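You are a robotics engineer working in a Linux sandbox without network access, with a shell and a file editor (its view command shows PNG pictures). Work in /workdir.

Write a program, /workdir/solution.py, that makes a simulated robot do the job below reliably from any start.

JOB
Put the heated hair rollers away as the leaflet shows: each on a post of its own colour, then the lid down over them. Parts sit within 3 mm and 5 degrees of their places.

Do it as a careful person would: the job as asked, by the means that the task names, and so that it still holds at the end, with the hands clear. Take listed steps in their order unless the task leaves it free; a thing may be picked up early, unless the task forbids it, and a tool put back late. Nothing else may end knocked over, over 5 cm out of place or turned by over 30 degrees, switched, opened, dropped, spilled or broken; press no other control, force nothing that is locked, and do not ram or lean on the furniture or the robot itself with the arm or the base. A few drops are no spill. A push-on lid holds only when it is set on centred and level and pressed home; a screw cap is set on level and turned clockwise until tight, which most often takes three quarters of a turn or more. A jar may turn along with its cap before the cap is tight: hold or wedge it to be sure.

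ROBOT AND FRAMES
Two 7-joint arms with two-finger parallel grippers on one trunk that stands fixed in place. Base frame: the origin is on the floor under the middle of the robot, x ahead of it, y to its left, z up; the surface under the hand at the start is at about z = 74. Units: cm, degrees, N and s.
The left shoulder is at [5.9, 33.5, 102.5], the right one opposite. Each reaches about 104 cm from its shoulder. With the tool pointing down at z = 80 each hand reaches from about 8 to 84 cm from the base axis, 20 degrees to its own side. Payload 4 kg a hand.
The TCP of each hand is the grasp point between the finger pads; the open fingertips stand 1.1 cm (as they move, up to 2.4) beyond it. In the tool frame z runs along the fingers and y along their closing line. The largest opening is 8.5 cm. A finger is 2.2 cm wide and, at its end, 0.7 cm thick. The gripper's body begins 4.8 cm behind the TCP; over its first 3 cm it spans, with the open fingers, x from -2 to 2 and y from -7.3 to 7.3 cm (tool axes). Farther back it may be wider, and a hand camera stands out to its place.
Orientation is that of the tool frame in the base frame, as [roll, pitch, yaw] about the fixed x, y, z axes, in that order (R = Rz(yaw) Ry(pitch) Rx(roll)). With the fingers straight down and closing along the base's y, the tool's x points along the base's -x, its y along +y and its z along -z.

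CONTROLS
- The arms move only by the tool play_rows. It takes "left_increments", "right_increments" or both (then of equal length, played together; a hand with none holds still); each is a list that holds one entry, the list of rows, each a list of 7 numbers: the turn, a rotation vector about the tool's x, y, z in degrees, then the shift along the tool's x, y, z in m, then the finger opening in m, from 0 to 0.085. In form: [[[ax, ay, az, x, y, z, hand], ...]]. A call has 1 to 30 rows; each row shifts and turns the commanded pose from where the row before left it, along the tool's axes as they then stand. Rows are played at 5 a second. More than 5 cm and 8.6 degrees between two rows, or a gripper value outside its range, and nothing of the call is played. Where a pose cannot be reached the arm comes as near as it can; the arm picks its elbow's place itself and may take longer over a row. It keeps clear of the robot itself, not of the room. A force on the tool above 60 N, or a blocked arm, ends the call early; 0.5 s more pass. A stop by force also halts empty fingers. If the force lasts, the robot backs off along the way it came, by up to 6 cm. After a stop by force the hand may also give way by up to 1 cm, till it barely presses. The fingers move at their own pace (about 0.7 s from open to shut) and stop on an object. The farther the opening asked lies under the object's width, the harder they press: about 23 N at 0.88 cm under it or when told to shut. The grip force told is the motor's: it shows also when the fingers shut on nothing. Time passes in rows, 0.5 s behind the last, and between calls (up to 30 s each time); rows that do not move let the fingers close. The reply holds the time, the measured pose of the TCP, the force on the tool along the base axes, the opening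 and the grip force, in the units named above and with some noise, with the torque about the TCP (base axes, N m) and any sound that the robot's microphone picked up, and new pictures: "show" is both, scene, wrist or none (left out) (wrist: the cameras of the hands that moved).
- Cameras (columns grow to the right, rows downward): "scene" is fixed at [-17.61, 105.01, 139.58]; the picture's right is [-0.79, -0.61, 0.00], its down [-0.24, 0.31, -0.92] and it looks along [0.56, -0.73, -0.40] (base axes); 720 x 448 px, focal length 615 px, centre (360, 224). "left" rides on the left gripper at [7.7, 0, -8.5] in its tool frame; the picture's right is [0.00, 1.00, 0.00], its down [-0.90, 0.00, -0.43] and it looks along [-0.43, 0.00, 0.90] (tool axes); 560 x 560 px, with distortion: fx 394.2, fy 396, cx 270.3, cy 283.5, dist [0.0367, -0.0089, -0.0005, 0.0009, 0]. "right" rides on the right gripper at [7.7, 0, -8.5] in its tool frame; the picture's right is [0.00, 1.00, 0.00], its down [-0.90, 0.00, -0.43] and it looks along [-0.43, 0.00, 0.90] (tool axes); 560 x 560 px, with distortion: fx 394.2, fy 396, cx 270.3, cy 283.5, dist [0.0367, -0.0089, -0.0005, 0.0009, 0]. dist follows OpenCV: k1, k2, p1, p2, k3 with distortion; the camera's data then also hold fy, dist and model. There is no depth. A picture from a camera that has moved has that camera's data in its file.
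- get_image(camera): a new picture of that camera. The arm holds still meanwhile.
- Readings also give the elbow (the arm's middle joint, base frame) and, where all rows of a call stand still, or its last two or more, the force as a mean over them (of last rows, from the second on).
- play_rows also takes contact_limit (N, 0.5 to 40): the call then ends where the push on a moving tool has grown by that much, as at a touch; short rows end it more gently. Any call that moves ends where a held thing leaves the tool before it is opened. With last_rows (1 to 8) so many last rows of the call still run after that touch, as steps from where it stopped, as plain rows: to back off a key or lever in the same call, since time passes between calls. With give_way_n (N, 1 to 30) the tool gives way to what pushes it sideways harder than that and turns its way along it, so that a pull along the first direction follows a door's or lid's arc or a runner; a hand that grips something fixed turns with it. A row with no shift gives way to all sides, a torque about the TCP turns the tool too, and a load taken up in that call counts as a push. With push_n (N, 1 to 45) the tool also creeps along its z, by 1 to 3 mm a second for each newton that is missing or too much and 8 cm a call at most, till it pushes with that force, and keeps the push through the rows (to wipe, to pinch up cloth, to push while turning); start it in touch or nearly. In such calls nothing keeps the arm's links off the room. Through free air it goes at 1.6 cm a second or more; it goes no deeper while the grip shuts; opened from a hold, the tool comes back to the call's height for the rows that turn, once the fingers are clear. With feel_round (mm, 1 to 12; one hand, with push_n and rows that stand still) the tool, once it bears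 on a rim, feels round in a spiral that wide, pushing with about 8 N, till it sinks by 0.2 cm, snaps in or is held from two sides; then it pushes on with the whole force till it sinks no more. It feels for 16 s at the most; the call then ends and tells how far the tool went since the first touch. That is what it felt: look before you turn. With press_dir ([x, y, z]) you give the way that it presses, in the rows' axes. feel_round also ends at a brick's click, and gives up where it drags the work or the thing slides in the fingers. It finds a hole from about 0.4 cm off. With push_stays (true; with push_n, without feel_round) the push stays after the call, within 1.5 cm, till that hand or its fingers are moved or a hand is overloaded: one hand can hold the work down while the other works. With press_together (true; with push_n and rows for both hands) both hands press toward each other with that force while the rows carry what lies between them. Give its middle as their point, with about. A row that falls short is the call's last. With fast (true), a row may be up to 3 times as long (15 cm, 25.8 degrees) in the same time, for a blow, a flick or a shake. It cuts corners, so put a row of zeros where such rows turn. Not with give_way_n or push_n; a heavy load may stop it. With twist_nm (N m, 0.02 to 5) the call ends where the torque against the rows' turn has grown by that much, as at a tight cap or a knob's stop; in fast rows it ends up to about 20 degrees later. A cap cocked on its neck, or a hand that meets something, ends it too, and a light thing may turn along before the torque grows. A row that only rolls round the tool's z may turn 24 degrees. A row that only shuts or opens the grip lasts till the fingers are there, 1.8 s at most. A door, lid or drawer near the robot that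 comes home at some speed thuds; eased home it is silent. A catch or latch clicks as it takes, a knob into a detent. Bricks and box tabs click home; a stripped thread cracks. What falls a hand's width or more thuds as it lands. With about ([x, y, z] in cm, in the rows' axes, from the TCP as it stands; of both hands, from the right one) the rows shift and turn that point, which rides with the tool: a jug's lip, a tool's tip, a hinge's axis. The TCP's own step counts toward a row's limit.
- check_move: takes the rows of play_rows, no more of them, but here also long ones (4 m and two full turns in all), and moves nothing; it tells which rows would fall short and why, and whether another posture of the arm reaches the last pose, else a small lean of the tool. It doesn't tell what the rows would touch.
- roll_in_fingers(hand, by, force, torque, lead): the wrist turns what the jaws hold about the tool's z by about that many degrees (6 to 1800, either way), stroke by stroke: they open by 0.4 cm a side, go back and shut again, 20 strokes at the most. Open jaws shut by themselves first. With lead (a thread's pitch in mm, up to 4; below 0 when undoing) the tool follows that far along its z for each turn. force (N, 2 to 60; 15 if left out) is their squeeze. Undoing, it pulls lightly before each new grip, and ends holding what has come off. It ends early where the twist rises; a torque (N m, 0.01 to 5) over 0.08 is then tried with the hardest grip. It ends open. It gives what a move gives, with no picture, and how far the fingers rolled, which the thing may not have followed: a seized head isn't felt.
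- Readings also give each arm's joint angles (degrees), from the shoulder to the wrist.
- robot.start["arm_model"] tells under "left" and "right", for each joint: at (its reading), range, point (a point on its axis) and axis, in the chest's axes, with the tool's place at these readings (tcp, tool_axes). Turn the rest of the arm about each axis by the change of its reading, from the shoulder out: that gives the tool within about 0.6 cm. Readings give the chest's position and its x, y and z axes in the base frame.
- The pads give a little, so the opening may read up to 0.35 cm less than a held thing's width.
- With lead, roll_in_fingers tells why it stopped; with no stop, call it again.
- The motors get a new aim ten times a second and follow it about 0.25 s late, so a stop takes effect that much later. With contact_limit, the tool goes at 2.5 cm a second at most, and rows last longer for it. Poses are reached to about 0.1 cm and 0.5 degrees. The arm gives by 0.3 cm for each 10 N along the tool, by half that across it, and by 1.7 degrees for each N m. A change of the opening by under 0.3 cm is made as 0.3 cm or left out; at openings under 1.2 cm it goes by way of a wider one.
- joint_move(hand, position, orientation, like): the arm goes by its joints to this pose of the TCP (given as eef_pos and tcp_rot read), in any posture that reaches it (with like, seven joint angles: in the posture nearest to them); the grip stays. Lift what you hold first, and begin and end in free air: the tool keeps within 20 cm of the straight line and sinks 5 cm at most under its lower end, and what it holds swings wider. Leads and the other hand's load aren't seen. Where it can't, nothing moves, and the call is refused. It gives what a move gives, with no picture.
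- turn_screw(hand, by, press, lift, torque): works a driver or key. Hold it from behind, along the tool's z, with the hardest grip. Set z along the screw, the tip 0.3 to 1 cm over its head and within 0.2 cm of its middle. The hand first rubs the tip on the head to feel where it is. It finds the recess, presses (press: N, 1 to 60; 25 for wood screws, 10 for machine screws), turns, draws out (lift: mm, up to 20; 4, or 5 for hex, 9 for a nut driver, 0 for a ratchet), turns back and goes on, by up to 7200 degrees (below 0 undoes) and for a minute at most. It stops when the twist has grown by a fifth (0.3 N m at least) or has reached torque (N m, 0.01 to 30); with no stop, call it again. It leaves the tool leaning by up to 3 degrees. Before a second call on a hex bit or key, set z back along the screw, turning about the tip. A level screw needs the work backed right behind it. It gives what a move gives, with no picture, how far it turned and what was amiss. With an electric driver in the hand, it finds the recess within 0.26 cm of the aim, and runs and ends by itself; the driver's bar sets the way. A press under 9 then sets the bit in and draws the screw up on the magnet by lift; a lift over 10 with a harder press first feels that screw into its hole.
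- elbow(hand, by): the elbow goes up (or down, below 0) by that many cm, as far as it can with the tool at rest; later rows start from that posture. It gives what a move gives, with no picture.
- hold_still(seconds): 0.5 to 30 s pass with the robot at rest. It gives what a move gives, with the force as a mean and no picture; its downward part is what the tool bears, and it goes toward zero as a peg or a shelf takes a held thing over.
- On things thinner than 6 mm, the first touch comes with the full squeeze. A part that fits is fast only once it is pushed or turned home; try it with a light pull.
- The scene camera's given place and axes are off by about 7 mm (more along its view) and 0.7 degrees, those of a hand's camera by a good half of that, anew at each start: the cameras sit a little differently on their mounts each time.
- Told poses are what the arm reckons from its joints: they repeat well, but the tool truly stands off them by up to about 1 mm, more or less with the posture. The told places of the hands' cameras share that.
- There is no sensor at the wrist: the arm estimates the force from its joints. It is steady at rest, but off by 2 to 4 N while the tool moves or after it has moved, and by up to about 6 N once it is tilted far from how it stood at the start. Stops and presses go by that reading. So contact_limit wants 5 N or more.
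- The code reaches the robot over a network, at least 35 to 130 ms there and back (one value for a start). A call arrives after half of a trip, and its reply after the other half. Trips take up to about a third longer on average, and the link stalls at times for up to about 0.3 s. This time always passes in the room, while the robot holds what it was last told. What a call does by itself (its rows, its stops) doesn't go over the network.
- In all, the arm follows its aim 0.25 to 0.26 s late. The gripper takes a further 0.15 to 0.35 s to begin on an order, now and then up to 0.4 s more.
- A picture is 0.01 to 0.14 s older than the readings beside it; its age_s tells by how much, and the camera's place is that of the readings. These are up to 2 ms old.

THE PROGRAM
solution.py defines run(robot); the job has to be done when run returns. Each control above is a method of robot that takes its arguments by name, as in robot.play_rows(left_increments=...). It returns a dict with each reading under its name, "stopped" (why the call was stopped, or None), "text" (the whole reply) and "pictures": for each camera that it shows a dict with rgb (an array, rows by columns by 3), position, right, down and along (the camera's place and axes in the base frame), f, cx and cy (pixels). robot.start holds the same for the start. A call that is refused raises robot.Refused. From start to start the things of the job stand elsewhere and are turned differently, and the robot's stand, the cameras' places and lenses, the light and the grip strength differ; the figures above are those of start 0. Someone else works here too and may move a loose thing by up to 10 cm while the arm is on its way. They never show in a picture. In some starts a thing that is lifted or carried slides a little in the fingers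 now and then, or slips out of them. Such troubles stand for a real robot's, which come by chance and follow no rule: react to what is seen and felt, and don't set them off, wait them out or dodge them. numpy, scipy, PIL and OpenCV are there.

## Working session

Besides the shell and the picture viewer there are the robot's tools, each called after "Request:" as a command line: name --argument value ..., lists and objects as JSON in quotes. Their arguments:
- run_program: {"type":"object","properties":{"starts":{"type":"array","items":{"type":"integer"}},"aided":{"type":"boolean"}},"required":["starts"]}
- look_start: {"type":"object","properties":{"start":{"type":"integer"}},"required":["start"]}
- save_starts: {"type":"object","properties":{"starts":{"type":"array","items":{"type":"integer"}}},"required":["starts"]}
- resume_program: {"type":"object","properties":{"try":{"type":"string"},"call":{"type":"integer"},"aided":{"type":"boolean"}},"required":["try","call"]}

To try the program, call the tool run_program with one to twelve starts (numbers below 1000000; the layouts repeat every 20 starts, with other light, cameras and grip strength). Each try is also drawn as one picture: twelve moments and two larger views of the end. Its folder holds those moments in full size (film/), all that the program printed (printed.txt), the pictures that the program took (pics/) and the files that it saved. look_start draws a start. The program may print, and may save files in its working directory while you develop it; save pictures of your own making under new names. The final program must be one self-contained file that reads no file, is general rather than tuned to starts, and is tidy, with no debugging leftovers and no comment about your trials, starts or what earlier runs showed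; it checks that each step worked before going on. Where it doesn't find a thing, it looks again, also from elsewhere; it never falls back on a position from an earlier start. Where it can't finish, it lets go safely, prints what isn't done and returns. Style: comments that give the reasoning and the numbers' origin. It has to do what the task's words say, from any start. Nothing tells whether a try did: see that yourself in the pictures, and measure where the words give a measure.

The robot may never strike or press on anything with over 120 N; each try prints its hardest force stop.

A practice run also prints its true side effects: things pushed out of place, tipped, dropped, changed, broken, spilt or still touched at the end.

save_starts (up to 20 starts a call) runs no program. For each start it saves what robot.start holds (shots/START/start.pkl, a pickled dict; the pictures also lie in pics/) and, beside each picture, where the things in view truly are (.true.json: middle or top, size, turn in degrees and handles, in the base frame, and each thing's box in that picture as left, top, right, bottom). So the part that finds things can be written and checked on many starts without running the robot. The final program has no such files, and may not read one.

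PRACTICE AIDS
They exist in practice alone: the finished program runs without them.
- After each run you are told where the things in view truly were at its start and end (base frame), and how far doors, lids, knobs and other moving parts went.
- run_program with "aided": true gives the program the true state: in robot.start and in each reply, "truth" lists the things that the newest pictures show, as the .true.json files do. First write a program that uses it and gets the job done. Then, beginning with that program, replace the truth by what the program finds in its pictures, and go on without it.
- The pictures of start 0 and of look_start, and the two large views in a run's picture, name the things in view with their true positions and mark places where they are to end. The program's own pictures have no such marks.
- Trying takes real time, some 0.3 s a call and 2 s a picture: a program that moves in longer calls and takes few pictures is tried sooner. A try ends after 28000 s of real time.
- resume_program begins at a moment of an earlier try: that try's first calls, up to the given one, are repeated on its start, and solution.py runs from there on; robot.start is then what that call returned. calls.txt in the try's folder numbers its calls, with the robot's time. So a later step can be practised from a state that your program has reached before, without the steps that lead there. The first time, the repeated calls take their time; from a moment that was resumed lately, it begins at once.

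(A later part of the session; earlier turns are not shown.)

```bash
cd /workdir && cat src/e_finding.py
```

```text
# ---------------------------------------------------------------- finding the board, the heater and the lid

STEP = 0.5
XS, YS = np.arange(20, 105, STEP), np.arange(-60, 85, STEP)     # all that the arms reach of the table
AREA = grid(XS, YS, [0.0]).reshape(len(XS), len(YS), 3)
DECK_POINTS = grid(np.linspace(-7, 7, 5), np.linspace(-10.5, 10.5, 7), [HEATER[2]])
LID_POINTS = grid(np.linspace(-7.5, 7.5, 6), np.linspace(-11, 11, 8), [LID[2]])
HANDLE_POINTS = grid([-0.5, 0, 0.5], np.linspace(-3, 3, 13), [LID[2] + HANDLE[2]])


def disc(centre, radius, count=48):
    return centre + radius * circle(count)


def heater_parts(world):
    """The coloured ring at the foot of each free post and the white dot on each seated roller."""
    return [Part(disc(post.place + LENGTH * Z, DOT), "pale") if post.filled
            else Part(disc(post.place, post.kind.radius), post.kind.name) for post in world.posts]


def rounded(solid, radius):
    ball = radius * unit(grid(*[[-1, -0.4, 0, 0.4, 1]] * 3))
    return (solid.grown(-radius).skin(np.inf)[:, None] + ball).reshape(-1, 3)


def lid_parts():
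    """The handle, and the clear box, which tints the bare table behind it; both have rounded edges."""
    shell, handle = lid_solids(Pose())
    return [Part(rounded(handle, 0.35), "purple"), Part(rounded(shell, 0.5), "bare", -1)]


def see_room(world, views):
    """The board is where a box of its size covers the most green and the least wood. The leaflet is
    the stretch behind it where the lowest 8 cm show no wood. False if the pictures leave that open."""
    def votes(points, image):
        total = sum(view.at(image(view.like), points) * view.sees(points) for view in views)
        return np.clip(total, -1, 1).astype(np.float32)

    green = votes(AREA + (TABLE + BOARD[2]) * Z, lambda like: like["green"] - like["wood"])
    cover = cv2.blur(green, (int(BOARD[1] / STEP) + 1, int(BOARD[0] / STEP) + 1), borderType=cv2.BORDER_CONSTANT)
    best = AREA[cover > cover.max() - 0.003]
    if cover.max() < 0.3 or np.ptp(best, axis=0).max() > 3:
        return False
    world.board = Pose(best.mean(0) + TABLE * Z)
    paper = votes(world.leaflet_foot()(grid([0.0], YS, np.arange(1.0, 9))), lambda like: 1 - 2 * like["wood"])
    cover = np.convolve(paper.reshape(len(YS), -1).mean(1), np.ones(int(LEAFLET_WIDTH / STEP) + 1), "same")
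    best = YS[cover > cover.max() - 0.4]
    world.leaflet = best.min() - LEAFLET_WIDTH / 2, best.max() + LEAFLET_WIDTH / 2
    return True


def best_match(view, patches, known):
    """The level pose on the board at which flat patches (colour, weight, points) agree best with what the
    picture shows outside the known solids, and the score: the weighted sum of the patches' mean colours."""
    height, fresh, bins = TABLE + BOARD[2], view.without(known), STEP * np.arange(-30.5, 31)
    maps = [weight / len(points) * view.at(view.like[colour] * fresh, AREA + (height + points[0, 2]) * Z)
            for colour, weight, points in patches]
    best, pose = -np.inf, None
    for R in turns(Z, np.arange(0, 360, 4)):
        kernels = (np.histogram2d(*(points @ R.T).T[:2], [bins, bins])[0] for _, _, points in patches)
        score = sum(cv2.filter2D(image, -1, kernel, borderType=cv2.BORDER_CONSTANT) for image, kernel in zip(maps, kernels))
        if score.max() > best:
            best, pose = score.max(), Pose(AREA.reshape(-1, 3)[score.argmax()] + height * Z, R)
    return pose, best


def search_heater(world, view):
    """Each row of posts shows its colour, on the deck or on top of the seated rollers; the deck is not bare."""
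    patches = [("bare", -1.0, DECK_POINTS)]
    for kind in KINDS:
        for filled in (False, True):
            rings = [disc(post.place + filled * LENGTH * Z, 0.7 * kind.radius, 8)
                     for post in world.posts if post.kind is kind and post.filled == filled]
            if rings:
                patches.append((kind.name, len(rings) / len(world.posts), np.vstack(rings)))
    pose, score = best_match(view, patches, view.load + [world.leaflet_solid(0.1)])
    return pose if score > 0.25 else None


def search_lid(world, view):
    """A narrow purple bar with no bare table for a lid's size round it."""
    beside = np.vstack([HANDLE_POINTS[::3] + shift * X for shift in (-1.6, 2.6)])
    patches = [("purple", 1.0, HANDLE_POINTS), ("purple", -0.6, beside), ("bare", -2.0, LID_POINTS)]
    pose, score = best_match(view, patches, view.load + world.things("lid") + [world.leaflet_solid(0.1)])
    return pose if score > 0.55 else None


def levelled(world, pose):
    return Pose(np.append(pose.p[:2], world.surface(pose.p, 2.0)), turns(Z, heading(pose.x)))


def fit_resting(view, parts, resting, pose, sigma, blockers):
    """One picture tells distance poorly, so a thing is taken to rest flat on what is under it. It is left
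    free to be higher, lower or tilted only from within 30 cm, and where that fits clearly better."""
    flat = fit(view, parts, resting, sigma, blockers)
    if flat.quality < 0.85 and norm(pose.p - view.camera().p) < 30:
        free = fit(view, parts, pose, [0.7, 0.7, 0.7, 8, 8, sigma[5]], blockers)
        if free.quality > flat.quality + 0.12:
            return free
    return flat


def measure_heater(world, view, pose, sigma=(0.7, 0.7, 0.15, 0.3, 0.3, 3)):
    """The little play in height and tilt takes up the arm's own error, so that a roller
    in the fingers and a post stand right toward each other when both come from one picture."""
    if pose:
        sunk = pose + -0.5 * Z      # or the seated rollers would hide their own dots when the fit comes out low
        blockers = view.load + [post.solid(sunk) for post in world.posts] + [roller.solid() for roller in world.loose]
        found = fit(view, heater_parts(world), levelled(world, pose), sigma, blockers)
        if found.quality > 0.6 and found.matched > 35:
            return found.pose
    return None


def measure_lid(world, view, pose):
    if pose:
        blockers = view.load + world.things("lid")
        closed = bool(world.heater) and norm((pose.p - world.heater.p)[:2]) < 3
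        resting = levelled(world, pose) + closed * LEDGE * Z
        found = fit_resting(view, lid_parts(), resting, pose, [0.7, 0.7, 0.1, 0.2, 0.2, 4], blockers)
        handle = fit(view, lid_parts()[:1], found.pose, [0.1, 0.1, 0.1, 0, 0, 0.5], blockers)
        if min(found.quality, handle.quality) > 0.55 and handle.matched > 14:
            return found.pose
    return None


def follow_large(world, view, pose, points, measure, search):
    """Where the heater or the lid is now, or None if it is not where it was; also whether this picture showed it."""
    in_sight, bare = view.share("bare", pose(points), view.load) if pose else (0, 0)
    gone = in_sight > 0.15 and bare > 0.25
    found = None if gone else measure(world, view, pose)
    if not found and (gone or not pose or in_sight > 0.5):
        found = measure(world, view, search(world, view))
    if gone:
        world.trail = pose.p
    return found or (None if gone else pose), bool(found)


def calibrate(world, views):
    """Each camera sits a little off its told place. Finds the two mounts with which all these pictures put the
    heater in one place, level on the board. Returns the largest disagreement that is left."""
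    corners, sightings = DECK_POINTS[[0, 6, -7, -1]], []
    for view in views:
        sigma = (1, 1, 1, 1, 1, 3)
        pose = measure_heater(world, view, world.heater, sigma) or measure_heater(world, view, search_heater(world, view), sigma)
        if pose:
            sightings.append((view, view.camera().inverse()(pose(corners))))
    hands = list(dict.fromkeys(view.hand for view, _ in sightings))
    first = levelled(world, world.heater)

    def mounts(x):
        return {hand: nudge(six) for hand, six in zip(hands, x[6:].reshape(-1, 6))}

    def residuals(x):
        true, mount = (first @ nudge(x[:6]))(corners), mounts(x)
        return np.concatenate([((view.told @ mount[view.hand])(seen) - true).ravel() for view, seen in sightings])

    # The task gives about 0.4 cm, more along the view, and 0.4 degrees; the arm itself is good to 0.1 cm.
    sigma = [2, 2, 0, 0, 0, 3] + [0.3, 0.3, 0.7, 0.3, 0.3, 0.4] * len(hands)
    x = np.zeros(len(sigma))
    for _ in range(2):
        x = solve(residuals, x, sigma, 1 / 0.1 ** 2, 0.15)
    world.heater = first @ nudge(x[:6])
    for hand, mount in mounts(x).items():
        hand.mount = mount
    return np.abs(residuals(x)).max(), [view for view, _ in sightings]


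# ---------------------------------------------------------------- finding the rollers

def roller_parts(view, roller):
    """The edges are bevelled by 0.06 cm. The dot counts only where it is known to face the camera."""
    body = np.vstack([disc(end * (LENGTH / 2 - 0.06 + bevel) * Z, roller.kind.radius - bevel)
                      for end in (-1, 1) for bevel in (0, 0.06)])
    parts = [Part(body, roller.kind.name, 1, 1 - WAIST / roller.kind.radius), Part(disc(LENGTH / 2 * Z, DOT), "pale")]
    facing = unit(view.camera().p - roller.pose(LENGTH / 2 * Z)) @ roller.pose.z
    return parts if facing > 0.35 and (roller.upright() or roller.end_proof > SURE) else parts[:1]


def end_evidence(view, roller, blockers):
    """Above 0 where z points to the closed end: that has a white dot, the other a dark bore. An end
    counts in full where the dot's radius, foreshortened, spans 3 pixels."""
    evidence = 0.0
    for end in (1, -1):
        centre = roller.pose(end * LENGTH / 2 * Z)
        facing = end * unit(view.camera().p - centre) @ roller.pose.z
        points = roller.pose(np.vstack([disc(end * LENGTH / 2 * Z, r, 8) for r in (0.15, 0.8 * roller.kind.radius)]))
        if facing > 0.15 and view.sees(points[:8], blockers).all():
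            middle, round_it = np.median(view.at(view.like["pale"], points).reshape(2, 8), 1)
            evidence += end * np.clip((middle - round_it) / 1.5, -1, 1) * min(1, facing * DOT * view.scale(centre) / 3)
    return evidence


def support(world, kind, points):
    """The height that a roller would rest at: on the table, the board or the heater's deck.
    Nearer to the board than its radius it cannot be down on the table."""
    surface = world.surface(points, 0.8 * kind.radius)
    if not world.heater:
        return surface
    over_deck = (np.abs(world.heater.inverse()(points * [1, 1, 0] + world.heater.p[2] * Z)) < HEATER / 2)[..., :2].all(-1)
    return np.where(over_deck, world.heater.p[2] + HEATER[2], surface)


def blockers_of(world, view, roller):
    return view.load + world.things(roller) + [block(BOARD, world.board), world.leaflet_solid(0.1)]


def measure_roller(world, view, roller):
    """The roller as this picture shows it near its given pose, or None; and the quality of the fit."""
    pose, blockers = roller.pose, blockers_of(world, view, roller)
    foot = np.append(pose.p[:2], support(world, roller.kind, pose.p))
    if roller.upright():
        resting, sigma = Pose(foot + LENGTH / 2 * Z), [0.7, 0.7, 0.05, 0.1, 0.1, 0]
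    else:
        resting, sigma = Pose(foot + roller.kind.radius * Z, lying(heading(pose.z))), [0.05, 0.7, 0.7, 12, 0.1, 0]
    found = fit_resting(view, roller_parts(view, roller), resting, pose, sigma, blockers)
    seen = Roller(roller.kind, found.pose)
    evidence = end_evidence(view, seen, blockers)
    # A good part of its girth must lie on edges, and a standing one must show its dot if its top is in sight.
    enough = found.matched > 0.4 * (LENGTH + 2 * roller.kind.radius) * 2 * view.scale(pose.p) / 5
    if found.quality < 0.6 or not enough or seen.upright() and evidence and evidence < 0.3:
        return None, 0.0
    seen.end_proof = roller.end_proof + evidence
    if seen.end_proof < 0:
        seen.pose, seen.end_proof = seen.pose @ Pose(R=turns(X, 180)), -seen.end_proof
    return seen, found.quality + 0.3 * seen.upright() * evidence    # but for the dot, one lying along the sight line looks alike


def coverage(view, image, kind, poses):
    """How well a roller at each pose fills a patch of the image: it should be inside, and a larger one should not."""
    inner, outer = (view.at(image, poses(Roller(kind, Pose()).solid().grown(by).skin(1.5))) for by in (-0.3, 0.7))
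    return inner.mean(1) - 0.5 * np.maximum(outer, 0).mean(1)


def search_rollers(world, view, kind):
    """Adds the rollers that account for patches of this colour which nothing known accounts for."""
    known = view.load + [roller.solid() for roller in world.loose] + (lid_solids(world.lid) if world.lid else [])
    if world.heater:
        known += [post.solid(world.heater) for post in world.posts]
        known += [Solid(world.heater @ Pose(post.place), [2 * kind.radius] * 2 + [0], True) for post in world.free_posts(kind)]
    fresh = view.like[kind.name] * view.without(known)
    patches = cv2.dilate(cv2.erode(fresh, np.ones((4, 4))), np.ones((9, 9)))     # drops thin fringes, closes dots
    feet = AREA.reshape(-1, 3) + support(world, kind, AREA).reshape(-1, 1) * Z
    middles = [feet + height * Z for height in (LENGTH / 2, kind.radius)]
    middles = [points[(view.at(patches, points) > 0.5) & view.commands(points)] for points in middles]
    obstacles = world.things() + world.furniture()[2:]
    middles = [points[np.min([solid.distance(points) for solid in obstacles], 0) > 0.7 * kind.radius] for points in middles]
    guesses = [Pose(middles[0]), join(Pose(middles[1][:, None], lying(np.arange(0, 180, 15))))]
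    for _ in range(kind.count + 5):
        scores = [coverage(view, fresh - 1.5 * view.like["bare"], kind, poses) if poses else np.zeros(0) for poses in guesses]
        top = max(score.max(initial=0) for score in scores)
        if top < 0.25:
            break
        # The best guess, standing or lying, and the best of the other sort for the same patch.
        leader = join(*guesses)[np.concatenate(scores).argmax()]
        same = [norm(view.pixels(poses.p) - view.pixels(leader.p)) < 1.5 * view.scale(leader.p) for poses in guesses]
        tried = [measure_roller(world, view, Roller(kind, poses[near][score[near].argmax()]))
                 for poses, score, near in zip(guesses, scores, same) if near.any()]
        roller = max(tried, key=lambda pair: pair[1])[0]
        guesses = [poses[~near] for poses, near in zip(guesses, same)]
        if (roller and view.sees(roller.solid().grown(1.0).skin(1.5)).mean() > 0.8
                and min(solid.distance(roller.pose.p) for solid in world.things() + obstacles) > 0.6 * kind.radius):
            world.loose.append(roller)
            fresh *= view.without([roller.solid()])


def see_rollers(world, view):
    """Measures the known rollers that are in sight, drops those that are gone and adds new ones. Returns those seen."""
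    seen, doubted = [], []
    for roller in sorted((r for r in world.loose if view.commands(r.pose.p)), key=lambda r: -view.scale(r.pose.p)):
        in_sight, coloured = view.share(roller.kind.name, roller.solid().grown(-0.4).skin(1.5), blockers_of(world, view, roller))
        now = measure_roller(world, view, roller)[0] if in_sight > 0.4 else None
        if now:
            roller.pose, roller.end_proof = now.pose, now.end_proof
            seen.append(roller)
        elif in_sight > 0.4:
            world.loose.remove(roller)
            if coloured > 0.7:
                doubted.append(roller)
            else:
                world.trail = roller.pose.p
    count = len(world.loose)
    for kind in KINDS:
        search_rollers(world, view, kind)
    seen += world.loose[count:]
    # One that has its colour but no clear outline here is kept, unless a new one takes its place.
    world.loose += [old for old in doubted if all(new.solid().distance(old.pose.p) > 0.5 for new in seen)]
    return seen


def sits(world, view, post):
    """Whether the picture shows a roller right down on this post, dot up. A bare post seen from above, with its
    ring and shiny tip, fits a roller's outline to 0.6 at most; glare may take the colour off a roller's top."""
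    roller = Roller(post.kind, post.seat(world.heater))
    blockers = view.load + [solid.moved(Pose(-0.3 * Z)) for solid in world.things(post) if solid.distance(roller.pose.p) > 0]
    in_sight, coloured = view.share(post.kind.name, roller.pose(disc(LENGTH / 2 * Z, 0.7 * post.kind.radius, 12)), blockers)
    if in_sight < 1 or not post.filled and coloured < 0.6:
        return False
    found = fit(view, roller_parts(view, roller), roller.pose, [0.1, 0.1, 0.1, 1, 1, 0], blockers)
    return (found.quality > 0.66 and norm(found.pose.p - roller.pose.p) < 0.3
            and end_evidence(view, Roller(post.kind, found.pose), blockers) > 0.4)


def observe(world, view):
    """Brings the world up to date with a picture. Returns what it showed: "heater", "lid", loose rollers and filled posts."""
    world.heater, heater = follow_large(world, view, world.heater, DECK_POINTS, measure_heater, search_heater)
    seen = ["heater"] * heater
    if not world.lid_in_hand:       # seen through the lid, colours are too dull for more
        for post in world.posts:
            if heater and sits(world, view, post):
                post.filled = True
                world.loose = [roller for roller in world.loose if norm(roller.pose.p - post.seat(world.heater).p) > 1]
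                seen.append(post)
        world.lid, lid = follow_large(world, view, world.lid, LID_POINTS, measure_lid, search_lid)
        seen += ["lid"] * lid + see_rollers(world, view)
    return seen


# ---------------------------------------------------------------- what is in the fingers

def measure_held(view, expected, parts, score):
    """Takes and returns a thing's pose in the tool frame; its y is along the closing line, where the flat pads
    fix it. Between them it may have slid, most likely the way its weight pulls. Only where that does not fit
    are all slides and swings rated by score, and the best of them fitted."""
    def best_of(starts, sigma):
        return max((fit(view, parts, pose, sigma) for pose in starts), key=lambda found: found.matched * found.quality)

    held = view.tool @ expected
    best = best_of([held + -sunk * Z for sunk in (0, 0.5, 1.0)], [0.1, 0.06, 0.4, 0.3, 1.0, 0.5])
    if best.quality < 0.8:
        x, z, swung = grid(np.arange(-2, 2.1, 0.25), np.arange(-2, 2.6, 0.25), np.arange(-28, 29, 4)).T
        guesses = view.tool @ Pose(x[:, None] * X + z[:, None] * Z, turns(Y, swung)) @ expected
        ranked = np.argsort(np.hypot(x, z) / 50 + np.abs(swung) / 500 - score(guesses))
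        other = best_of([guesses[i] for i in ranked[[0, 3, 10, 30]]], [0.5, 0.1, 0.5, 0.5, 5, 0.5])
        best = other if other.quality > best.quality + 0.15 and other.matched > best.matched else best
    if best.quality < 0.45 or best.matched < 30:
        return None
    # The picture gives the distance to 2 % only (0.17 cm), the grip the sideways place to 0.1 cm: weigh the two.
    sight = unit(best.pose.p - view.camera().p)
    farther = (held.p - best.pose.p)[:2] @ sight[:2] / (sight[:2] @ sight[:2] + (0.1 / 0.17) ** 2)
    return view.tool.inverse() @ (best.pose + np.clip(farther, -0.3, 0.3) * sight)


def measure_held_roller(view, kind, expected):
    roller = Roller(kind, view.tool @ expected)
    roller.end_proof = 1.0
    image = view.like[kind.name] * view.without([]) - view.like["bare"]
    return measure_held(view, expected, roller_parts(view, roller), lambda poses: coverage(view, image, kind, poses))


def measure_held_lid(view, expected):
    handle, image = lid_solids(Pose())[1], view.like["purple"] * view.without([])
    inner, outer = (handle.grown(by).skin(1.0) for by in (-0.2, 0.5))
    return measure_held(view, expected, lid_parts(),
                        lambda poses: view.at(image, poses(inner)).mean(1) - 0.5 * view.at(image, poses(outer)).mean(1))
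```

```bash
cd /workdir && cat src/f_hand.py src/g_plan.py
```

```text
# ---------------------------------------------------------------- moving a hand

def backed_off(tool):
    """10 cm away from a grip, up and back in the plane of the fingers; from there the camera sees the thing."""
    return tool + 5 * (unit(Z - tool.y[2] * tool.y) - tool.z)


class Hand:
    """One arm. Rows are steps from the commanded pose, so that pose is kept here as aim."""

    def __init__(self, robot, name, world):
        self.robot, self.name, self.world = robot, name, world
        self.arm = Arm(robot.start, name)
        self.side = np.sign(self.arm.shoulder[1])
        self.trunk = [box((-40, -18, 0), (12, 18, 200)), rod(self.arm.shoulder * [1, 1, 0], self.arm.shoulder, 6.0)]
        self.read(robot.start)
        self.aim, self.opening = self.pose, 8.5
        self.load = []              # solids in the tool frame
        self.mount = Pose()         # the camera's true pose in its told one
        self.cast, self.green_seen = np.array([0.08, -0.04]), 3000     # a usual colour cast, till more of the board is seen
        self.other = None
        self.dice = np.random.default_rng(0)

    # ---- the robot's controls

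    def read(self, reply):
        rot = Rotation.from_euler("xyz", reply[self.name + "_tcp_rot"], degrees=True)
        self.pose = Pose(reply[self.name + "_eef_pos"], rot.as_matrix())
        self.q = np.array([reply[self.name + "_joint angles"]], float)
        self.width = reply[self.name + "_opening"]

    def play(self, path, **stops):
        """Runs through the poses; False if the robot ended the move early."""
        steps = join(self.aim, path)[:-1].inverse() @ join(path)
        rows = np.column_stack([Rotation.from_matrix(np.array(steps.R)).as_rotvec(degrees=True), steps.p / 100,
                                np.full(len(steps), self.opening / 100)])
        for first in range(0, len(rows), 30):
            reply = self.robot.play_rows(**{self.name + "_increments": [rows[first:first + 30].tolist()]}, **stops)
            self.read(reply)
            if reply["stopped"] or "out of reach" in reply["text"]:
                self.aim = self.pose
                return False
        self.aim = join(path)[-1]
        return True

    def set_jaws(self, opening):
        if opening != self.opening:
            self.opening = opening
            self.play(self.aim)

    def holds(self, width):
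        """The pads give by up to 0.35 cm."""
        return self.opening == 0 and abs(self.width - width) < 0.5

    def feel_down(self):
        """Feels round in a spiral of 5 mm until the load sinks, and presses it on lightly."""
        self.play(join(self.aim, self.aim), push_n=10, feel_round=5, press_dir=(-self.aim.R[2]).tolist())
        self.aim = self.pose

    def opaque_load(self):
        """What the load hides from the camera: a roller, or of the clear lid its handle."""
        return [solid.moved(self.pose) for solid in self.load[-1:]]

    def joint_move(self, q):
        tool = self.arm.forward(q[None])[2][0]
        angles = Rotation.from_matrix(np.array(tool.R)).as_euler("xyz", degrees=True)
        reply = self.robot.joint_move(hand=self.name, position=tool.p.tolist(), orientation=angles.tolist(), like=q.tolist())
        self.read(reply)
        self.aim = self.pose if reply["stopped"] else tool
        return not reply["stopped"]

    # ---- keeping clear

    def body(self, q, grow=0.0):
        """This arm as obstacles for the other one."""
        shoulder, elbow, wrist, back = (point[0] for point in self.arm.links(q))
        return [rod(shoulder, elbow + 6 * unit(elbow - shoulder), 6.0 + grow), rod(elbow, wrist, 6.0 + grow),
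                rod(wrist, back, 5.5 + grow), box(np.array([-6, -7.5, -18]) - grow, np.array([10, 7.5, 2.5]) + grow,
                                                  self.arm.forward(q)[2][0])]

    def outline(self):
        """Points on the hand and its load, in the tool frame."""
        return np.vstack([hand_points(round(self.width, 1))[0]] + [solid.skin(1.5) for solid in self.load])

    def lifted(self, tools, extra=0.0):
        """The tool poses, raised until hand and load pass over everything on the table."""
        lowest = tools(self.outline())[..., 2].min(-1)
        return tools + np.maximum(0, CLEAR + extra - lowest)[..., None] * Z

    def arm_gaps(self, q, solids):
        """For each posture, the gaps round balls along the links: 6.5 cm in radius at the elbow, 4.7 at the wrist."""
        shoulder, elbow, wrist, back = self.arm.links(q)
        balls = np.stack([a + share * (b - a) for a, b in ((shoulder, elbow), (elbow, wrist), (wrist, back))
                          for share in (0.4, 0.7, 1.0)], 1)
        radii = np.array([5.5, 5.5, 6.5, 5.5, 5.0, 4.7, 4.7, 4.7, 4.7])
        return np.min([solid.distance(balls) for solid in solids + self.trunk], 0) - radii

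    def stands(self, tool):
        """The postures for a tool pose that are 15 degrees from the joints' ends, 3 cm from the room
        and 6 cm from the other arm where it parks."""
        q, parked = self.arm.postures(tool), self.other.body(self.other.rest_posture(), 3.0)
        if not len(q) or min(solid.distance(tool(hand_points(8.5)[0])).min() for solid in parked) < 3:
            return q[:0]
        solids = self.world.furniture() + self.world.things() + parked
        return q[(self.arm.freedom(q) > 15) & (self.arm_gaps(q, solids).min(1) > 3)]

    def safe(self, q, hand_too=True):
        """Whether along these postures the arm keeps 2 cm from everything and the hand 1 cm from the room.
        A part that starts nearer than that must only not get nearer."""
        solids = self.world.furniture() + self.other.body(self.other.q)
        gaps = self.arm_gaps(q, solids + self.world.things())
        if (gaps < np.minimum(2.0, gaps[0] - 0.2)).any():
            return False
        if hand_too:
            points = self.arm.forward(q)[2](self.outline())
            gaps = np.min([solid.distance(points) for solid in solids + self.trunk], 0)
        return not hand_too or not (gaps < np.minimum(1.0, gaps[0] - 0.2)).any()

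    def trace(self, q, *paths):
        """The postures that rows along the paths will lead to, or None if the arm cannot follow."""
        postures = [q]
        if paths:
            path = join(*paths)
            # 10 degrees from the joints' ends, since the forecast is good to a few.
            least = min(10, self.arm.freedom(q)[0] - 1)
            for i in range(len(path)):
                postures.append(self.arm.follow(postures[-1], path[i]))
                if (self.arm.stretch(path[i]) > 0.99 or self.arm.freedom(postures[-1])[0] < least
                        or np.abs(postures[-1] - postures[-2]).max() > 20):
                    return None
        return np.vstack(postures)

    def can_go_on(self, q, paths):
        postures = self.trace(q, *paths)
        return postures is not None and self.safe(postures, hand_too=False)

    # ---- ways through free air: up, over the things, down

    def by_rows(self, goal, then):
        """Along a straight line, the wrist rolling either way round."""
        for extra in (0, 9):
            up, over = self.lifted(self.aim, extra), self.lifted(goal, extra)
            for long_way in (False, True):
                path = join(line(self.aim, up), self.lifted(line(up, over, long_way), extra), line(over, goal))
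                postures = self.trace(self.q, path)
                if postures is not None and self.safe(postures) and self.can_go_on(postures[-1:], then):
                    return [(self.play, path)]
        return None

    def sweep(self, *corners):
        """Stops for joint moves along straight lines between the postures, or None if that is not safe."""
        q = np.vstack([np.linspace(a, b, 24, endpoint=False) for a, b in zip(corners, corners[1:])] + [corners[-1]])
        tools = self.arm.forward(q)[2]
        lowest = tools(self.outline())[..., 2].min(1)
        if lowest.min() < min(CLEAR, lowest[0]) - 0.7 or self.arm.freedom(q[1:]).min() < 2 or not self.safe(q):
            return None
        # joint_move allows 20 cm off the straight line and 5 cm under its lower end; shorter pieces keep to that.
        for span in (24, 12, 8, 4):
            pieces = [tools.p[i:i + span + 1] for i in range(0, len(q) - 1, span)]
            if all(norm(p - np.linspace(p[0], p[-1], len(p))).max() < 15 and p[:, 2].min() > p[[0, -1], 2].min() - 3
                   for p in pieces):
                break
        return q[span::span]

    def by_joints(self, goal, then, detour=False):
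        """Slower, but it chooses the posture: near the present one, far from the joints' ends, the elbow high.
        Where the straight sweep is not safe, sweeps by way of postures scattered round its middle are tried."""
        rises = [line(self.aim, self.lifted(self.aim, extra)) for extra in (4, 0)] + [join(self.aim)]
        rise = next((path for path in rises if self.can_go_on(self.q, [path])), rises[-1])
        first = self.trace(self.q, rise)
        first = self.q[0] if first is None else first[-1]
        ends = []
        for over in (self.lifted(goal, 4), self.lifted(goal)):
            q = self.stands(over)
            if len(q):
                merit = 3 * self.arm.freedom(q) + 25 * self.arm.links(q)[1][:, 2] - np.abs(q - first).sum(1)
                good = (end for end in q[np.argsort(-merit)] if self.can_go_on(end[None], [line(over, goal), *then]))
                ends += islice(good, 3)
        for attempt in range(int(detour), 25):
            for end in ends:
                middle = (first + end) / 2 + self.dice.normal(0, 1, 7) * [15, 15, 20, 15, 15, 20, 0]
                stops = self.sweep(first, middle, end) if attempt else self.sweep(first, end)
                if stops is not None:
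                    return [(self.play, rise)] + [(self.joint_move, q) for q in stops] + [(self.slide, goal)]
        return None

    def slide(self, goal, step=3.5, **stops):
        return self.play(line(self.aim, goal, step=step), **stops)

    def steer(self, goal, **how):
        """Slides there, making up for the bit by which the tool stands off its aim."""
        return self.slide(goal @ self.pose.inverse() @ self.aim, **how)

    def travel(self, goal, *then, rows=True):
        """Goes to the goal in a posture from which the paths then can follow; False if there is no safe way."""
        for attempt in range(4):
            steps = rows and self.by_rows(goal, then) or self.by_joints(goal, then, detour=attempt > 0)
            if not steps:
                break
            try:
                if all(move(argument) for move, argument in steps):
                    return True
                raise Mishap(f"the {self.name} arm was stopped on its way")
            except self.robot.Refused:
                pass                # the robot's own check found fault with a joint move: another way is sought
        return False

    def rest_pose(self):
        """High and as far to its own side as the wall allows, out of the other arm's way and view."""
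        y = max(self.arm.shoulder[1] + 22 * self.side, self.world.board.p[1] - SIDE_WALL + 14)
        return Pose((44, y, TABLE + 31), turns(Z, 100 * self.side) @ DOWN)

    def rest_posture(self):
        return self.arm.rough_postures(join(self.rest_pose()), 0, 1)

    def park(self):
        if norm(self.aim.p - self.rest_pose().p) > 1 and not self.travel(self.rest_pose(), rows=False):
            raise Mishap(f"the {self.name} arm finds no way to the side")

    def choices(self, tools, costs):
        """The tool poses that this arm can take, also backed off and raised, as (cost, index), the cheapest first.
        A nearly straight arm follows badly; long turns of the joints and nearness to their ends cost too."""
        high = tools.raised_to(CLEAR + 7)
        stretch = np.maximum(self.arm.stretch(tools), self.arm.stretch(high))
        q = self.arm.rough_postures(tools, 0, self.q[0, 5])
        costs = (costs + np.where(stretch > 0.985, np.inf, 60 * np.maximum(0, stretch - 0.93))
                 + np.abs(q - self.q).max(1) / 150 + np.maximum(0, 40 - self.arm.freedom(q)) / 20)
        for i in np.argsort(costs)[:np.isfinite(costs).sum()]:
            if all(len(self.stands(tool)) for tool in (tools[i], high[i], backed_off(tools[i]).raised_to(CLEAR + 3))):
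                yield costs[i], i


# ---------------------------------------------------------------- choosing how to move a roller

Grip = namedtuple("Grip", "name tool width cost")        # tool: its pose in the frame of the thing
Plan = namedtuple("Plan", "cost roller hand grip aims")  # aims: the kinds of places to try, in order
SPINS = Pose(R=turns(Z, np.arange(0, 360, 15)))
WIDER_TO_TAKE, WIDER_TO_LEAVE = 1.2, 0.6                 # opening over the roller's width


def side_grip(roller, lean):
    """Across the roller near its closed end, the tool leaning by so much from the roller's axis.
    The fingers cover the top 2 cm, which leaves most of it free to sink between its neighbours."""
    R, radius = turns(Y, lean) @ DOWN, roller.kind.radius
    depth, past = np.interp(abs(lean), [30, 75, 90], [1.0, 2.1, 3.1]), 1.0
    if abs(roller.pose.z[2]) < 0.7:
        # The corner of a fingertip (1.1 cm from its middle) is to stay 0.3 cm over the table.
        past = min(past, (radius - 0.3 - 1.1 * abs(R[2, 2])) / abs(R[0, 2]))
    p = (LENGTH / 2 - depth) * Z + (past - finger_tip(2 * radius)) * R[:, 2]
    return Grip(f"side {lean}", Pose(p, R), 2 * radius, (min(abs(lean), abs(abs(lean) - 90)) / 22) ** 2)


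def end_grip(past):
    """By its two ends, for a lying roller that has no room beside it."""
    return Grip(f"ends {past}", Pose((finger_tip(LENGTH) - past) * X, np.array([-Y, Z, -X]).T), LENGTH, 6 - past)


def stances(world, spots, grip, opening, but=None, surcharge=0.0):
    """All tool poses that hold a roller at the spots with this grip, turned about its axis, and their costs."""
    tools = spots[:, None] @ SPINS @ grip.tool
    # Only level jaws come down on both sides of a roller at once.
    costs = (np.reshape(surcharge, (-1, 1)) + 12 * np.abs(tools.y[..., 2])).ravel()
    tools = join(tools)
    from_above = (tools.z[:, 2] < -0.1) & (np.abs(tools.y[:, 2]) < 0.6)
    costs[~from_above] = np.inf
    if from_above.any():
        costs[from_above] += world.crowding(tools[from_above], opening, but)
    return tools, costs


def pick_stances(world, roller, grip):
    return stances(world, join(roller.pose), grip, grip.width + WIDER_TO_TAKE, roller)


def drop_stances(world, spots, surcharge, grip):
    return stances(world, spots, grip, grip.width + WIDER_TO_LEAVE, None, surcharge)


def places(world, hands, kind, aim):
    """Poses for a roller, with a surcharge for each: on the free posts of its colour, or standing or lying on a bare
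    place near the arm that is nearest to those posts. Lying, it should point so that a hand can stand it up."""
    seats = join(*(post.seat(world.heater) for post in world.free_posts(kind) or world.posts))
    if aim == "post":
        return seats, 0.0
    shoulder = min((hand.arm.shoulder for hand in hands), key=lambda s: norm(seats.p - s).min())
    spots = world.free_spots(shoulder)
    if aim == "stand":
        return Pose(spots[:14] + LENGTH / 2 * Z), 0.0
    spots = spots[:7, None]
    poses = join(Pose(spots + kind.radius * Z, lying(heading(shoulder - spots) + [0, 40, -40, 90, -90])))
    surcharge = np.full(len(poses), 40.0)
    for sequel, extra in (("post", 0), ("stand", 8)):
        targets = places(world, hands, kind, sequel)
        for grip in grips(Roller(kind, poses[0]), sequel)[:2]:
            drops = drop_stances(world, *targets, grip)
            able = [(hand, cost) for hand in hands for cost, _ in islice(hand.choices(*drops), 1)]
            for i in range(len(poses) * bool(able)):
                picks = pick_stances(world, Roller(kind, poses[i]), grip)
                surcharge[i] = min([surcharge[i]] + [extra + drop + pick for hand, drop in able
                                                     for pick, _ in islice(hand.choices(*picks), 1)])
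    return poses, surcharge


def grips(roller, aim):
    if roller.upright():
        return [side_grip(roller, lean) for lean in (0, 15, -15, 30, -30, 42)]
    if aim != "lay":
        return [side_grip(roller, lean) for lean in ((45, -45) if aim == "post" else (55, 65, 72))]
    return ([side_grip(roller, sign * lean) for lean in (90, 70, 110, 125, 140) for sign in (1, -1)]
            + [end_grip(past) for past in (0.6, 0.0)])


def best_plan(world, hands, rollers, aims):
    """The cheapest way to get one of the rollers to a place of the first kind in aims, or None."""
    best, (spots, surcharge), drops = None, places(world, hands, rollers[0].kind, aims[0]), {}
    for roller in rollers:
        for grip in grips(roller, aims[0]):
            if not len(spots) or best and best.cost <= grip.cost:
                continue
            picks = pick_stances(world, roller, grip)
            for hand in hands:
                if max(world.setbacks[what, hand, grip.name] for what in (roller, roller.kind)) >= 2:
                    continue
                pick = next(hand.choices(*picks), None)
                if pick is None or best and best.cost <= grip.cost + pick[0]:
                    continue
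                if grip.name not in drops:
                    drops[grip.name] = drop_stances(world, spots, surcharge, grip)
                drop = next(hand.choices(*drops[grip.name]), None)
                if drop and (best is None or grip.cost + pick[0] + drop[0] < best.cost):
                    best = Plan(grip.cost + pick[0] + drop[0], roller, hand, grip, aims)
    return best


def plan_move(world, hands, kind):
    """Straight onto a post where one grip reaches both ends. Else the roller is first stood up, or brought
    within the other arm's reach, or laid down pointing at the robot; at worst a neighbour makes way."""
    own = [roller for roller in world.loose if roller.kind is kind]
    if not own:
        return None
    standing, lain = [r for r in own if r.upright()], [r for r in own if not r.upright()]
    tries = [(standing, ("post", "stand")), (lain, ("post", "stand", "lay")), (standing, ("stand",)),
             (lain, ("stand", "lay")), (lain, ("lay",))]
    for roller in sorted(world.loose, key=lambda r: min(norm(r.pose.p - o.pose.p) for o in own)):
        if roller not in own and min(norm(roller.pose.p - o.pose.p) for o in own) < 10:
            tries.append(([roller], ("stand",) if roller.upright() else ("lay",)))
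    return next(filter(None, (best_plan(world, hands, rollers, aims) for rollers, aims in tries if rollers)), None)
```

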